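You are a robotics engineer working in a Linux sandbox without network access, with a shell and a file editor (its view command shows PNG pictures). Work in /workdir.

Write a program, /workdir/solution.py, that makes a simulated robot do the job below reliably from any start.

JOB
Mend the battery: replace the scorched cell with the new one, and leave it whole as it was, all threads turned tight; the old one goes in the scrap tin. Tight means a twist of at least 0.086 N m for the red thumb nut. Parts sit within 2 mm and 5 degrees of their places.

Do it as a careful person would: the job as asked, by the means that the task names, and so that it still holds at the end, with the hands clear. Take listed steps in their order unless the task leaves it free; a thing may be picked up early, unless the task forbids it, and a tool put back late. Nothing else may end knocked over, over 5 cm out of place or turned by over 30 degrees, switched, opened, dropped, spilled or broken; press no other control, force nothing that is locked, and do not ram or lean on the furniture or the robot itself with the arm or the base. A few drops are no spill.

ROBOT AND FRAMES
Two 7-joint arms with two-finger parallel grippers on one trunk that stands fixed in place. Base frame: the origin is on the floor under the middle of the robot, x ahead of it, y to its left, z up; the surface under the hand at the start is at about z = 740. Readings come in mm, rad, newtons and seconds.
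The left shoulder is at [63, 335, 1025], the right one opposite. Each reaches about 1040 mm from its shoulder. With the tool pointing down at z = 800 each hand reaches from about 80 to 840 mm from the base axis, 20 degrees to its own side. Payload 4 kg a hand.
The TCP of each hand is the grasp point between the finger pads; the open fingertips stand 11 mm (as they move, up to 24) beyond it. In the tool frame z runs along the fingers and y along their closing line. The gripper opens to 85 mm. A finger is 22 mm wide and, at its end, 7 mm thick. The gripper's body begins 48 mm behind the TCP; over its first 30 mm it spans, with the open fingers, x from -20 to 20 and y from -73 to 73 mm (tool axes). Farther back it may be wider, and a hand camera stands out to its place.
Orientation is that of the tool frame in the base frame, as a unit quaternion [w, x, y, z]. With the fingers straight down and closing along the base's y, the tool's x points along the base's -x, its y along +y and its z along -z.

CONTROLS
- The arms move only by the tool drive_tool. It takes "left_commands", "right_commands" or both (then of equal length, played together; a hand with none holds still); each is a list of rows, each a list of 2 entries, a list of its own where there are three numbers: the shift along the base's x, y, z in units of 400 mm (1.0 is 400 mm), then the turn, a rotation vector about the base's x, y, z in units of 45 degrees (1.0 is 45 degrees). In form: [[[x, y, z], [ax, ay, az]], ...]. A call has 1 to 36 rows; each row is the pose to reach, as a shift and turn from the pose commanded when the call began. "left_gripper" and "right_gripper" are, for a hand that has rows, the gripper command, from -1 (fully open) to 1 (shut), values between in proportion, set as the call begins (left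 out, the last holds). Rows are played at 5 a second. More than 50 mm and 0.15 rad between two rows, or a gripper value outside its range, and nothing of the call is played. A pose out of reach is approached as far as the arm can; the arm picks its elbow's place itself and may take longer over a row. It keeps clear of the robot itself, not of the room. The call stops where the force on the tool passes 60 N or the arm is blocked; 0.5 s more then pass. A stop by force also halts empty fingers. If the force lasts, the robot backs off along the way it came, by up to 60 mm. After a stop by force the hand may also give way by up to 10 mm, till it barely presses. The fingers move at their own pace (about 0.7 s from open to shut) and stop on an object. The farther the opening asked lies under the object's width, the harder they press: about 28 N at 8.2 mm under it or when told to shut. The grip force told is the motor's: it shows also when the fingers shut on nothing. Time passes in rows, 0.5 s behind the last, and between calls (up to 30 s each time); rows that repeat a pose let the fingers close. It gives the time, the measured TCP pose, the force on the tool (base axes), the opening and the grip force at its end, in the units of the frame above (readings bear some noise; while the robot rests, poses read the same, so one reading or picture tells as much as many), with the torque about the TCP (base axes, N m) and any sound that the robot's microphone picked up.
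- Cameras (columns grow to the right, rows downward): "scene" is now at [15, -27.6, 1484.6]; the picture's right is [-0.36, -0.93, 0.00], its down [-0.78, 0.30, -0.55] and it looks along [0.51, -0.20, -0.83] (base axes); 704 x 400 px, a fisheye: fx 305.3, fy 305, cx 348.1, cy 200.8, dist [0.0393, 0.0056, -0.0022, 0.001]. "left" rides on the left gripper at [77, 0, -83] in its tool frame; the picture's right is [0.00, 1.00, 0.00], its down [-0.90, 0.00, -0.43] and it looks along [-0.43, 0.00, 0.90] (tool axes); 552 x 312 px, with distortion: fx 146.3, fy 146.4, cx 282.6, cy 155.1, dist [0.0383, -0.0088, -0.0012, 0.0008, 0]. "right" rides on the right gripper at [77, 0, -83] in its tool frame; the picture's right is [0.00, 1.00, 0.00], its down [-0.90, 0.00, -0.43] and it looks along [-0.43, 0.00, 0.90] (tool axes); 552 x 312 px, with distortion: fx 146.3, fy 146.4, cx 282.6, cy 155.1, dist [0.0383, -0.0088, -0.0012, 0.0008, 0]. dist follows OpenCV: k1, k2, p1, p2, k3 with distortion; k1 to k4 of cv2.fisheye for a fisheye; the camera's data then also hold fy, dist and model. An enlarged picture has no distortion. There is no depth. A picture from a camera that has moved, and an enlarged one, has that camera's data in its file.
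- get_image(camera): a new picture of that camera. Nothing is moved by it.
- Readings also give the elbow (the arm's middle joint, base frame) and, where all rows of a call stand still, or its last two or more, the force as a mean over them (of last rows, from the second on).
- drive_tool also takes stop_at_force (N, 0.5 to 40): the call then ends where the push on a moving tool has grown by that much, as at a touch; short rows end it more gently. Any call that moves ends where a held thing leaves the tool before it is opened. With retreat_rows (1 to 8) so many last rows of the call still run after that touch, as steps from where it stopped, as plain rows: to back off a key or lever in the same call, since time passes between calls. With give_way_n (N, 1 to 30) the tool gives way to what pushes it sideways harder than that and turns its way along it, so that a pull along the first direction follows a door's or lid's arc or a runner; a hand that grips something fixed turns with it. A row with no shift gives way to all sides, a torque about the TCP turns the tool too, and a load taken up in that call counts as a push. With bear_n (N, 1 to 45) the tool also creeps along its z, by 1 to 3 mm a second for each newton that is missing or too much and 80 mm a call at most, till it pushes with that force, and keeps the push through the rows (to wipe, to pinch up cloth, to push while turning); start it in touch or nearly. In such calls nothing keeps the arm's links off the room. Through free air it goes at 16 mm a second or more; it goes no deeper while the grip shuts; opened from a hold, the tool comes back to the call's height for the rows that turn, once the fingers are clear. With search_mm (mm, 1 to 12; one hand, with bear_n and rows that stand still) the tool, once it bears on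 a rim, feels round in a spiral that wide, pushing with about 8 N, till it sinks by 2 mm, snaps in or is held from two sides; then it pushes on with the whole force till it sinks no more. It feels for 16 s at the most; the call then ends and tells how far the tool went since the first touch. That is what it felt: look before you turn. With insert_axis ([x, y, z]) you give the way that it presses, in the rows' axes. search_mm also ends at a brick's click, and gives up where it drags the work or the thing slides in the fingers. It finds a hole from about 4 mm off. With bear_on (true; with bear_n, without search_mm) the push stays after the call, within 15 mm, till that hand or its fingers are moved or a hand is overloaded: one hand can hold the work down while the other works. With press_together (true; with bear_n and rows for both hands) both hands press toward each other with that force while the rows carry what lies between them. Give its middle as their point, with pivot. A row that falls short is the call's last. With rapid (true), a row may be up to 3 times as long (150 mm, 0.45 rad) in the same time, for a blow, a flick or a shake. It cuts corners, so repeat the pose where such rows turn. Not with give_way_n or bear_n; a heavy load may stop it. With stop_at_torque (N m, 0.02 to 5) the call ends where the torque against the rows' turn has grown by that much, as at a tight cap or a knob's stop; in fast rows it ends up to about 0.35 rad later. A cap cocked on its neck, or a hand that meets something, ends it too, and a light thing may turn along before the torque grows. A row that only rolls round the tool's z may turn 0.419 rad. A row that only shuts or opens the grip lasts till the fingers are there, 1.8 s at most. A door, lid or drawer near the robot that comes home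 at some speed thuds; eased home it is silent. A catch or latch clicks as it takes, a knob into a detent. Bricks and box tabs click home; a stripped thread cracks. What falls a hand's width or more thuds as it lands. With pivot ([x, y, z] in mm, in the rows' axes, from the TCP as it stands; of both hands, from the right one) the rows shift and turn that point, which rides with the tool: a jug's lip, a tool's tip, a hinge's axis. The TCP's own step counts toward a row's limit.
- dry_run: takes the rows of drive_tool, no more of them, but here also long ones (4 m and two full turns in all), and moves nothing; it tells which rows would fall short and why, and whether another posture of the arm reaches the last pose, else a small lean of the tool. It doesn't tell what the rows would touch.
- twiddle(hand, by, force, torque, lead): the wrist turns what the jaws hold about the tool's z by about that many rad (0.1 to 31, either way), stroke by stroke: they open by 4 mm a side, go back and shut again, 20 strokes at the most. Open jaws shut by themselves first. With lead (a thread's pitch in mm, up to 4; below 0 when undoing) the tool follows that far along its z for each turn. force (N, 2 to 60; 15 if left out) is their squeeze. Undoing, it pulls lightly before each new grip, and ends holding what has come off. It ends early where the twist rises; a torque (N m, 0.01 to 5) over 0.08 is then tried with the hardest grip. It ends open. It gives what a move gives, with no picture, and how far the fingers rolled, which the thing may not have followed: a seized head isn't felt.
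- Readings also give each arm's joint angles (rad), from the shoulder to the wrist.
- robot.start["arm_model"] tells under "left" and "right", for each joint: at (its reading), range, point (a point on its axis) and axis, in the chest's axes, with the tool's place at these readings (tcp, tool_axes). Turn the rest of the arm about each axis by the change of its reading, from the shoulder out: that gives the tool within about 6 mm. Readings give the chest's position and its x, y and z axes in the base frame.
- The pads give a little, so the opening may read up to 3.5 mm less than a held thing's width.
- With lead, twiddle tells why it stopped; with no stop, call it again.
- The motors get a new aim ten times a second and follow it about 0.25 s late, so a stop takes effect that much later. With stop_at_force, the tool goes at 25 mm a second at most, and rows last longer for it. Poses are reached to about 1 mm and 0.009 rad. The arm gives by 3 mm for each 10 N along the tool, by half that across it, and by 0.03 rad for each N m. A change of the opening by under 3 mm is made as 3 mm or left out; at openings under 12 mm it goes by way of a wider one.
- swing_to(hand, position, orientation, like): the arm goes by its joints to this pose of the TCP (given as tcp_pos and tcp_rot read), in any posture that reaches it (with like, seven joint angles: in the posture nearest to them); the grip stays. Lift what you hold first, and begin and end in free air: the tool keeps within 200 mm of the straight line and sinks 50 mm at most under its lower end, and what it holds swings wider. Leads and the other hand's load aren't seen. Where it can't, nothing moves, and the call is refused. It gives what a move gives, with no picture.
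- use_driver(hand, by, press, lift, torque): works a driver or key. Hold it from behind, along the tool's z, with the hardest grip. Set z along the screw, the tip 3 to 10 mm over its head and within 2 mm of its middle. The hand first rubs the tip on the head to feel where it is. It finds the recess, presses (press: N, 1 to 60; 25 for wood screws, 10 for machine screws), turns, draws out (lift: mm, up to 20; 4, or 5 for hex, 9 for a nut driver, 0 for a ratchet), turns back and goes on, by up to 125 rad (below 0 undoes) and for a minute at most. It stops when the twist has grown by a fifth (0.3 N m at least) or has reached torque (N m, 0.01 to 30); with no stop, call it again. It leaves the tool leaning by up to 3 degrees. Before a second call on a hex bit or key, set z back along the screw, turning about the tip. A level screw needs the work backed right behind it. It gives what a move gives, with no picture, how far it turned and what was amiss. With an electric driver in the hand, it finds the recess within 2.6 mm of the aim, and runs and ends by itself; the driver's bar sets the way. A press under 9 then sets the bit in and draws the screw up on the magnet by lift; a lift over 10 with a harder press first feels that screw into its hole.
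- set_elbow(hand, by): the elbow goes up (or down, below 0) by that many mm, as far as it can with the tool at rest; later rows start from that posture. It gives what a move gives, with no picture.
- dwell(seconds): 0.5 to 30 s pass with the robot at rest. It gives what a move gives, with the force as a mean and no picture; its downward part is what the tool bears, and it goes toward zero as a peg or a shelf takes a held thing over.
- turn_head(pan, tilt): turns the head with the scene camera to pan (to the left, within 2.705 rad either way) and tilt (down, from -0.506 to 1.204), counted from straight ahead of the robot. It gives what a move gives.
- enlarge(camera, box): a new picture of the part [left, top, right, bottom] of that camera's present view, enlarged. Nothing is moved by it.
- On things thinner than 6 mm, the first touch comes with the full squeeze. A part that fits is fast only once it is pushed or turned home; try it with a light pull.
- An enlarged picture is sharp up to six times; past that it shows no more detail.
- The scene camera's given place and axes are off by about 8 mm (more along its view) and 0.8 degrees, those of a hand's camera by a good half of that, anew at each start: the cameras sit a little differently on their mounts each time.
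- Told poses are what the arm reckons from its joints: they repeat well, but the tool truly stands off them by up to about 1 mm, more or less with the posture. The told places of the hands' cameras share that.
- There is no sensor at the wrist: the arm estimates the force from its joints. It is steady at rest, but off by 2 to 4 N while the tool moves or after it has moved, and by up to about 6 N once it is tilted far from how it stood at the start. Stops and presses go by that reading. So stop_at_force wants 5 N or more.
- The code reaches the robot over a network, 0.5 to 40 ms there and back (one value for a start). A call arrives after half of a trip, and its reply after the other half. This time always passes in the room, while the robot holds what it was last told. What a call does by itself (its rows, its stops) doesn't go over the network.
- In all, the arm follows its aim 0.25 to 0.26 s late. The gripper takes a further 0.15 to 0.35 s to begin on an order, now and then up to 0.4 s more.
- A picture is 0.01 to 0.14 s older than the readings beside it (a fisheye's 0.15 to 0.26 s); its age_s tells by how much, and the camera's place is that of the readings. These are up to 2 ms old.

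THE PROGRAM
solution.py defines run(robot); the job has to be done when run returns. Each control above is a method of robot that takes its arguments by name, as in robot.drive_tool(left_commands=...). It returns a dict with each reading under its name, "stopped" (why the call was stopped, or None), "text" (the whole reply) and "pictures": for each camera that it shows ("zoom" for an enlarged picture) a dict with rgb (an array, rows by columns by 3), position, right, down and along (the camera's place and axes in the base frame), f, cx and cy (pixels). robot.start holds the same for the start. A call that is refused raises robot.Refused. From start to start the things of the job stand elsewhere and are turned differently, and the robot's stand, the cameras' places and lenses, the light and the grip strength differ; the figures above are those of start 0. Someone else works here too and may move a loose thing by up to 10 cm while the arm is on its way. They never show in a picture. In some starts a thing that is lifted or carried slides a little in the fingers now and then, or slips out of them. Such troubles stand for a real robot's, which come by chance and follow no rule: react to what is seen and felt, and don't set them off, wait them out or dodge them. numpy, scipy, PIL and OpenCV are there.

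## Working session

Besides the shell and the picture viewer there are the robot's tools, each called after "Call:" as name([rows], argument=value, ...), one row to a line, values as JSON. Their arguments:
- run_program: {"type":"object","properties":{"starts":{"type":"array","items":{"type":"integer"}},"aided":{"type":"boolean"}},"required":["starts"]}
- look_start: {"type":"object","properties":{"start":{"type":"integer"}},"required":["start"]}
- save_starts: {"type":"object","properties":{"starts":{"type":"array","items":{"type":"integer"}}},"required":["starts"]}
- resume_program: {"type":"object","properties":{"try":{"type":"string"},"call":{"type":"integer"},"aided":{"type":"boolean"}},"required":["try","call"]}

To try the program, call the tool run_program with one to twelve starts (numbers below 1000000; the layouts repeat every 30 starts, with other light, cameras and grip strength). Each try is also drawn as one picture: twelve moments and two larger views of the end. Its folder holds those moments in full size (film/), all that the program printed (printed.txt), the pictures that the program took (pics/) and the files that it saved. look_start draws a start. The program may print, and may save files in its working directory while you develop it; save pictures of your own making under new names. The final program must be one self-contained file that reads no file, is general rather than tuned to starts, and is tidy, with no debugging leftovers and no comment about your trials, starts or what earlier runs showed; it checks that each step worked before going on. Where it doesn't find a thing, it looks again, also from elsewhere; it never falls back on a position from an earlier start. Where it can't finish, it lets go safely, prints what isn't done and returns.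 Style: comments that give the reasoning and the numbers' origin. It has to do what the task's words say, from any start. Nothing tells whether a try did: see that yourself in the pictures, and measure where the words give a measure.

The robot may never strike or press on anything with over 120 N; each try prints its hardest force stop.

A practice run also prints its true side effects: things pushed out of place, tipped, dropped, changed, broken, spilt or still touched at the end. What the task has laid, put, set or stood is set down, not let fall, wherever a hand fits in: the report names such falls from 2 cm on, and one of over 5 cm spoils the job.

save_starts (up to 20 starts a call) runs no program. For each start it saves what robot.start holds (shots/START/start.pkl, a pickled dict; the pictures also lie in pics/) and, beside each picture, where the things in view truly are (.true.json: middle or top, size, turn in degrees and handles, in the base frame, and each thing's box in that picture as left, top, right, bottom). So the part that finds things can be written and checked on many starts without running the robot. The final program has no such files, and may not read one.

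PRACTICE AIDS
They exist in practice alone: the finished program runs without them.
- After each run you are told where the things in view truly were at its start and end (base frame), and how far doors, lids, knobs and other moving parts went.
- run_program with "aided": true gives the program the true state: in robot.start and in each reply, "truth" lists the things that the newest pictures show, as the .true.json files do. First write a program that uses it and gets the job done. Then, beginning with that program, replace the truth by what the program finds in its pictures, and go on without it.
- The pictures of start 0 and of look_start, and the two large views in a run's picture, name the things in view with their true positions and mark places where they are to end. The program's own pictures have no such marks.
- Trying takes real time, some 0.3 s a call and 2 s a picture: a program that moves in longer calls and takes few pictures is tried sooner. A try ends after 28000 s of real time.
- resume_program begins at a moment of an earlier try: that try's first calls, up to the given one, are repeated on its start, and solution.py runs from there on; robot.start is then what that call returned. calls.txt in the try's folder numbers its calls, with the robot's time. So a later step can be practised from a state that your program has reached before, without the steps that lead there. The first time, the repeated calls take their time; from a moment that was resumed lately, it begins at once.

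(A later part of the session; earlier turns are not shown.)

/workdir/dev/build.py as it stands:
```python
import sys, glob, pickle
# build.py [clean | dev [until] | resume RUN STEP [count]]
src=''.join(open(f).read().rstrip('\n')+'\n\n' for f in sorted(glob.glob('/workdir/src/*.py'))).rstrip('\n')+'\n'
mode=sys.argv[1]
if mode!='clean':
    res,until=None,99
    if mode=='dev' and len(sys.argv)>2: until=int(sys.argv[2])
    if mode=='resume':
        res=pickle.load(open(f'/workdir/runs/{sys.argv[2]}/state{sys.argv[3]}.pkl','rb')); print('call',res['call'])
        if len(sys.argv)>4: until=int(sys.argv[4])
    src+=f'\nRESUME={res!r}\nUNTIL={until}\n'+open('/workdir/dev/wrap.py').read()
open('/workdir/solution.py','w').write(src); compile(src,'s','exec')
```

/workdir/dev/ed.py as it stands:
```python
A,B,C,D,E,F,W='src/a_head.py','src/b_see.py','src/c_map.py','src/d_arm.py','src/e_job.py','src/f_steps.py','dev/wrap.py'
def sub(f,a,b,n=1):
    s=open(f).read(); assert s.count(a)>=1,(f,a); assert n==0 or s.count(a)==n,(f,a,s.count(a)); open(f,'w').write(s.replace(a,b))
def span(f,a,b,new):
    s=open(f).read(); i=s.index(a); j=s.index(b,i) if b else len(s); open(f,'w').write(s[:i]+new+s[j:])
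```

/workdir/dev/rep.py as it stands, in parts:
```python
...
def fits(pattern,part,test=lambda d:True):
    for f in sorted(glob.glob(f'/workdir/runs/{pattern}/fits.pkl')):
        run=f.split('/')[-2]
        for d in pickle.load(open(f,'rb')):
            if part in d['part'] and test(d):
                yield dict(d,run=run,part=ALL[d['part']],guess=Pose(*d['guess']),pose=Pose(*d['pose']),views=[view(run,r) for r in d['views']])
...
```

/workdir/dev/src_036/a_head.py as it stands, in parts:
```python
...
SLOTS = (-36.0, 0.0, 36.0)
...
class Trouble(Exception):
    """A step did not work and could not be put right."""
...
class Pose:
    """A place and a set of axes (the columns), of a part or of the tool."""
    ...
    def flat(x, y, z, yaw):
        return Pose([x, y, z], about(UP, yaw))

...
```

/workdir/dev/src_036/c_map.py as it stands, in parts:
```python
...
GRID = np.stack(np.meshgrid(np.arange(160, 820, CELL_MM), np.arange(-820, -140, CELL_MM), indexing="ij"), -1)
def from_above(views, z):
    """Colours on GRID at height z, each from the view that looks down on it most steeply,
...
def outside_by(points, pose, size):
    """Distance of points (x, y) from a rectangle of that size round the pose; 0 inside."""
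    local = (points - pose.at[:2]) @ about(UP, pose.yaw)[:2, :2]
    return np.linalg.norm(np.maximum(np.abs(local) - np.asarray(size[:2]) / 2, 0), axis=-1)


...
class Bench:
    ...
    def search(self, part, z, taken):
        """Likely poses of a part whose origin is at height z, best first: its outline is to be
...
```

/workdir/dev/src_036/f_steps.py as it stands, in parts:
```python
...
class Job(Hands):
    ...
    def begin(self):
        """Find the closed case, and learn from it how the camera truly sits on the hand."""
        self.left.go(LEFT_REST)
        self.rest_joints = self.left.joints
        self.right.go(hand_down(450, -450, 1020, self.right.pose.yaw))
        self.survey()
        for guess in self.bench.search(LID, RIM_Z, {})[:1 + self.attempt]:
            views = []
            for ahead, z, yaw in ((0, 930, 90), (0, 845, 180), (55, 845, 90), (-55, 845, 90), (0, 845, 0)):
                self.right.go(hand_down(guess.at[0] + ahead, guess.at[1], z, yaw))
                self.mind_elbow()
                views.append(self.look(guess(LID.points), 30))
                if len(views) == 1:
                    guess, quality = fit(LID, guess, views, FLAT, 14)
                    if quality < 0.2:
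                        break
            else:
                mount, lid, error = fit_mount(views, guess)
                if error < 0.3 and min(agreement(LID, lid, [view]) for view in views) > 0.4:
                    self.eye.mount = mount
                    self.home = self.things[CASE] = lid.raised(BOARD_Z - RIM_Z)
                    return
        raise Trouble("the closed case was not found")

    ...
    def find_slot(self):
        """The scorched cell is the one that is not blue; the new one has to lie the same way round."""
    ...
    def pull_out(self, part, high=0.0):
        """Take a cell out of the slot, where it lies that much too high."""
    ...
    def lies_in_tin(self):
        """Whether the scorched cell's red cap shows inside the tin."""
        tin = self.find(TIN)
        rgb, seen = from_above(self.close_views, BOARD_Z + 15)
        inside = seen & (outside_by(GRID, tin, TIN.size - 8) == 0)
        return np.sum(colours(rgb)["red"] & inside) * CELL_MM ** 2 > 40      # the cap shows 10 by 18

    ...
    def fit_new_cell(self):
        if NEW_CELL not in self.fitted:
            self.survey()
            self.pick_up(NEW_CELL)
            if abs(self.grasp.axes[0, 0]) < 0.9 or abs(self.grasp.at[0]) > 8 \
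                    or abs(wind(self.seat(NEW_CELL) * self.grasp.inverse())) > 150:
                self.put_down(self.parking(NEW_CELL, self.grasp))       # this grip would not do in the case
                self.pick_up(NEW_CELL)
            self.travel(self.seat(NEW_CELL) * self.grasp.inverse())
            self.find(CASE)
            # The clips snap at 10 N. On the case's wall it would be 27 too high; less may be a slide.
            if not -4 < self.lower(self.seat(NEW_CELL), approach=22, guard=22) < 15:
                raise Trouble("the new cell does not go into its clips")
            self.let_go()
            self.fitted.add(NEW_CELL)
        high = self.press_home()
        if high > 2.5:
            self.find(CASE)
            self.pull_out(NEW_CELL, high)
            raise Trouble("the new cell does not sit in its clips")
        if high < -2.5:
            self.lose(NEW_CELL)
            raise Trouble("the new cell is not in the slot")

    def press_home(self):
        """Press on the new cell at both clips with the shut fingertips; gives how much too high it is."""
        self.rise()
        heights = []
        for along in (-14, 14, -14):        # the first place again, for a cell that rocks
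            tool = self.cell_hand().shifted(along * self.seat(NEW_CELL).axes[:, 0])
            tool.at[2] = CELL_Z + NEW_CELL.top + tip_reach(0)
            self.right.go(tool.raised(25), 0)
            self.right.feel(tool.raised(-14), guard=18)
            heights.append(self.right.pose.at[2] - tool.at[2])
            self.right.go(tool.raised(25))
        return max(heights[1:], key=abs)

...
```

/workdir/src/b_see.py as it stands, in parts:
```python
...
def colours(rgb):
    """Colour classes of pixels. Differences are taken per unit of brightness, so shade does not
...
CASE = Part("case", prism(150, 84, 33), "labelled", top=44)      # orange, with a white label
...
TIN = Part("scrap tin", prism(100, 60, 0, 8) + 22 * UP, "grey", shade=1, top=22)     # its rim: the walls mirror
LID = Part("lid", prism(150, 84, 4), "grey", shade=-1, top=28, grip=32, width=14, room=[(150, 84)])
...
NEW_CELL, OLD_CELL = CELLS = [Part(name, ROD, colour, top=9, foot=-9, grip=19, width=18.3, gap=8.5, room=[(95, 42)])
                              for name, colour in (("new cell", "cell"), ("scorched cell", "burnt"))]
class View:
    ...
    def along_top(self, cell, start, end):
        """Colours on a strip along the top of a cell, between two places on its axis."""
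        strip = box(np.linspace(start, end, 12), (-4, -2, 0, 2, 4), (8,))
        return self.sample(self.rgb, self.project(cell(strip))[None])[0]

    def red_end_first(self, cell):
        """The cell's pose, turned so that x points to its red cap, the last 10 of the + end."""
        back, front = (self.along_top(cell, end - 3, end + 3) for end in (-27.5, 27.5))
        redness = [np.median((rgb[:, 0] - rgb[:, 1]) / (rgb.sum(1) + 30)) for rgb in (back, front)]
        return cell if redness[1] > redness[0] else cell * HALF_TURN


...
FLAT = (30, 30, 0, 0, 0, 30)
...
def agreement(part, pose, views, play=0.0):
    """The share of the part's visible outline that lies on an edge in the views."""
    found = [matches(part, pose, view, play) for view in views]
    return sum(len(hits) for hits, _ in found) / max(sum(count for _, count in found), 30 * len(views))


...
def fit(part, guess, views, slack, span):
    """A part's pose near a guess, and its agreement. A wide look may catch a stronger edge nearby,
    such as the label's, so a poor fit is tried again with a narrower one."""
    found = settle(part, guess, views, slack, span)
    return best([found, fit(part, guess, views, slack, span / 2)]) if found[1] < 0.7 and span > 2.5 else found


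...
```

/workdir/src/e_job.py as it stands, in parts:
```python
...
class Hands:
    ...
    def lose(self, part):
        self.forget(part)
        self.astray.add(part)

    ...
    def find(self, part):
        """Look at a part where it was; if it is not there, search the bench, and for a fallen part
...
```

```bash
cd /workdir && cat > /tmp/marg.py <<'E'
exec(open('/workdir/dev/rep.py').read())
M=[];AG=[];first=[];blue=[];red=[];redend=[]
for f in sorted(glob.glob('/workdir/runs/0[23]*/log.txt')):
    run=f.split('/')[-2]
    if run<'027': continue
    L=[l for l in open(f) if not l.startswith('     T ')]
    pre=None
    for i,l in enumerate(L):
        m=re.search(r'mount .* err (\S+) (\[.*\])',l)
        if m: M.append((float(m.group(1)),min(map(float,eval(m.group(2)))),run))
        if '> thread_holds' in l: pre=[]
        if pre is not None and 'agree' in l: pre.append(float(l.split()[1]))
        if pre is not None and '< thread_holds' in l:
            AG.append((l.split()[-1],pre[-4],max(pre[-3:]),len(pre)//4,run)); pre=None
print('mount err',sorted(M,reverse=True)[:5]); print('mount agree',sorted(M,key=lambda m:m[1])[:6])
for k in('True','False'):
    S=[a for a in AG if a[0]==k]; print(k,len(S),sorted(S,key=lambda a:abs(a[1]-a[2]))[:6], 'low stayed',sorted(a[1] for a in S)[:4])
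for f in sorted(glob.glob('/workdir/runs/03[0-46]*/log.txt')):
    run=f.split('/')[-2]; txt=open(f).read()
    m=re.search(r'> find_slot.*?fit case \[(\d+)\]',txt,re.S)
    if m:
        d=next(fits(run,'case',lambda d:d['views'][0][0]==int(m.group(1)))); v=d['views'][0]
        slots=[Pose.flat(a,0,15,90) for a in SLOTS]
        b=[colours(v.along_top(d['pose']*s,-18,18))['blue'].mean() for s in slots]; blue.append((sorted(np.round(b,2)),run))
        cell=d['pose']*slots[np.argmin(b)]
        r=[np.median((rgb[:,0]-rgb[:,1])/(rgb.sum(1)+30)) for rgb in (v.along_top(cell,e-3,e+3) for e in(-27.5,27.5))]; redend.append((round(abs(r[0]-r[1]),2),run))
    m=re.search(r'> lies_in_tin.*?fit scrap tin \[(\d+)\]',txt,re.S)
    if m:
        d=next(fits(run,'tin',lambda d:d['views'][0][0]==int(m.group(1)))); tin,_=fit(TIN,d['guess'],d['views'],FLAT,12)
        rgb,seen=from_above(d['views'],765); red.append((int(np.sum(colours(rgb)['red']&seen&(outside_by(GRID,tin,TIN.size-8)==0))*4),run))
print('blue',max(b[0][0] for b in blue),sorted((b[0][1],b[1]) for b in blue)[:3]); print('redend',sorted(redend)[:4]); print('red',sorted(red)[:5])
R=[]
for d in fits('03[0-46]*','new cell',lambda d:d['span']==12 and d['q']>0.4):
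    v=d['views'][0]; r=[np.median((rgb[:,0]-rgb[:,1])/(rgb.sum(1)+30)) for rgb in (v.along_top(d['pose'],e-3,e+3) for e in(-27.5,27.5))]; R.append((round(float(abs(r[0]-r[1])),2),d['run'],v.call))
print('new red end',sorted(R)[:5])
E
python3 /tmp/marg.py
```

```text
Traceback (most recent call last):
  File "/tmp/marg.py", line 14, in <module>
    AG.append((l.split()[-1],pre[-4],max(pre[-3:]),len(pre)//4,run)); pre=None
                             ~~~^^^^
IndexError: list index out of range
```

```bash
cd /workdir && sed -i "s/if run<'027': continue/if run<'030': continue/; s/if pre is not None and '< thread_holds' in l:/if pre is not None and len(pre)>3 and '< thread_holds' in l:/" /tmp/marg.py && python3 /tmp/marg.py
```

```text
mount err [(0.12, 0.66, '036_start145'), (0.12, 0.64, '030_start64'), (0.11, 0.76, '034_start138'), (0.11, 0.75, '036_start141'), (0.11, 0.73, '036_start139')]
mount agree [(0.08, 0.48, '030_start86'), (0.09, 0.48, '034_start136'), (0.1, 0.55, '036_start146'), (0.1, 0.57, '034_start120'), (0.08, 0.58, '033_start120'), (0.08, 0.58, '033_start124')]
True 88 [('True', 0.79, 0.97, 1, '030_start88'), ('True', 0.4, 0.63, 1, '032_start99'), ('True', 0.03, 0.26, 1, '030_start64'), ('True', 0.69, 0.97, 2, '033_start125'), ('True', 0.2, 0.51, 1, '034_start120'), ('True', 0.69, 1.0, 2, '032_start97')] low stayed [0.0, 0.0, 0.0, 0.0]
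False 112 [('False', 1.0, 0.68, 2, '036_start147'), ('False', 0.95, 0.53, 1, '030_start86'), ('False', 1.0, 0.53, 1, '033_start129'), ('False', 1.0, 0.53, 1, '036_start140'), ('False', 0.88, 0.41, 1, '031_start92'), ('False', 0.98, 0.5, 1, '032_start99')] low stayed [0.64, 0.83, 0.83, 0.87]
blue 0.0 [(np.float64(1.0), '030_start62'), (np.float64(1.0), '030_start64'), (np.float64(1.0), '030_start65')]
redend [(np.float32(0.19), '034_start138'), (np.float32(0.2), '030_start78'), (np.float32(0.2), '033_start128'), (np.float32(0.2), '034_start137')]
red [(116, '030_start62'), (132, '031_start92'), (136, '033_start125'), (140, '033_start129'), (144, '030_start64')]
new red end [(0.12, '030_start82', 27), (0.2, '033_start120', 365), (0.21, '034_start138', 27), (0.32, '031_start104', 27), (0.33, '032_start104', 27)]
```

```bash
cd /workdir && grep -h ' mount ' runs/03*/log.txt | python3 -c "
import sys,re
print(sorted(round(sum(map(float,eval(l[l.rindex('['):])))/5,2) for l in sys.stdin)[:8])"; cat > /tmp/e7.py <<'E'
exec(open('dev/ed.py').read())
sub(F,"if error < 0.3 and min(agreement(LID, lid, [view]) for view in views) > 0.4:","if error < 0.3 and min(agreement(LID, lid, [view]) for view in views) > 0.3:")
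span(F,"        if high > 2.5:\n            self.find(CASE)","    def press_home",'''        if high < -2.5:
            self.lose(NEW_CELL)
            raise Trouble("the new cell is not in the slot")
        self.find(CASE)
        seat = self.seat(NEW_CELL)
        if high > 2.5 or self.close_views[0].red_end_first(seat).axes[:, 0] @ seat.axes[:, 0] < 0:
            self.pull_out(NEW_CELL, high)
            raise Trouble("the new cell does not sit in its clips, or lies the wrong way round")

''')
E
python3 /tmp/e7.py; awk 'length>120{print FILENAME": "FNR": "length}' src/*.py; python3 dev/build.py dev && cp -r src dev/src_037
```

```text
[0.71, 0.75, 0.77, 0.77, 0.77, 0.78, 0.78, 0.78]
```

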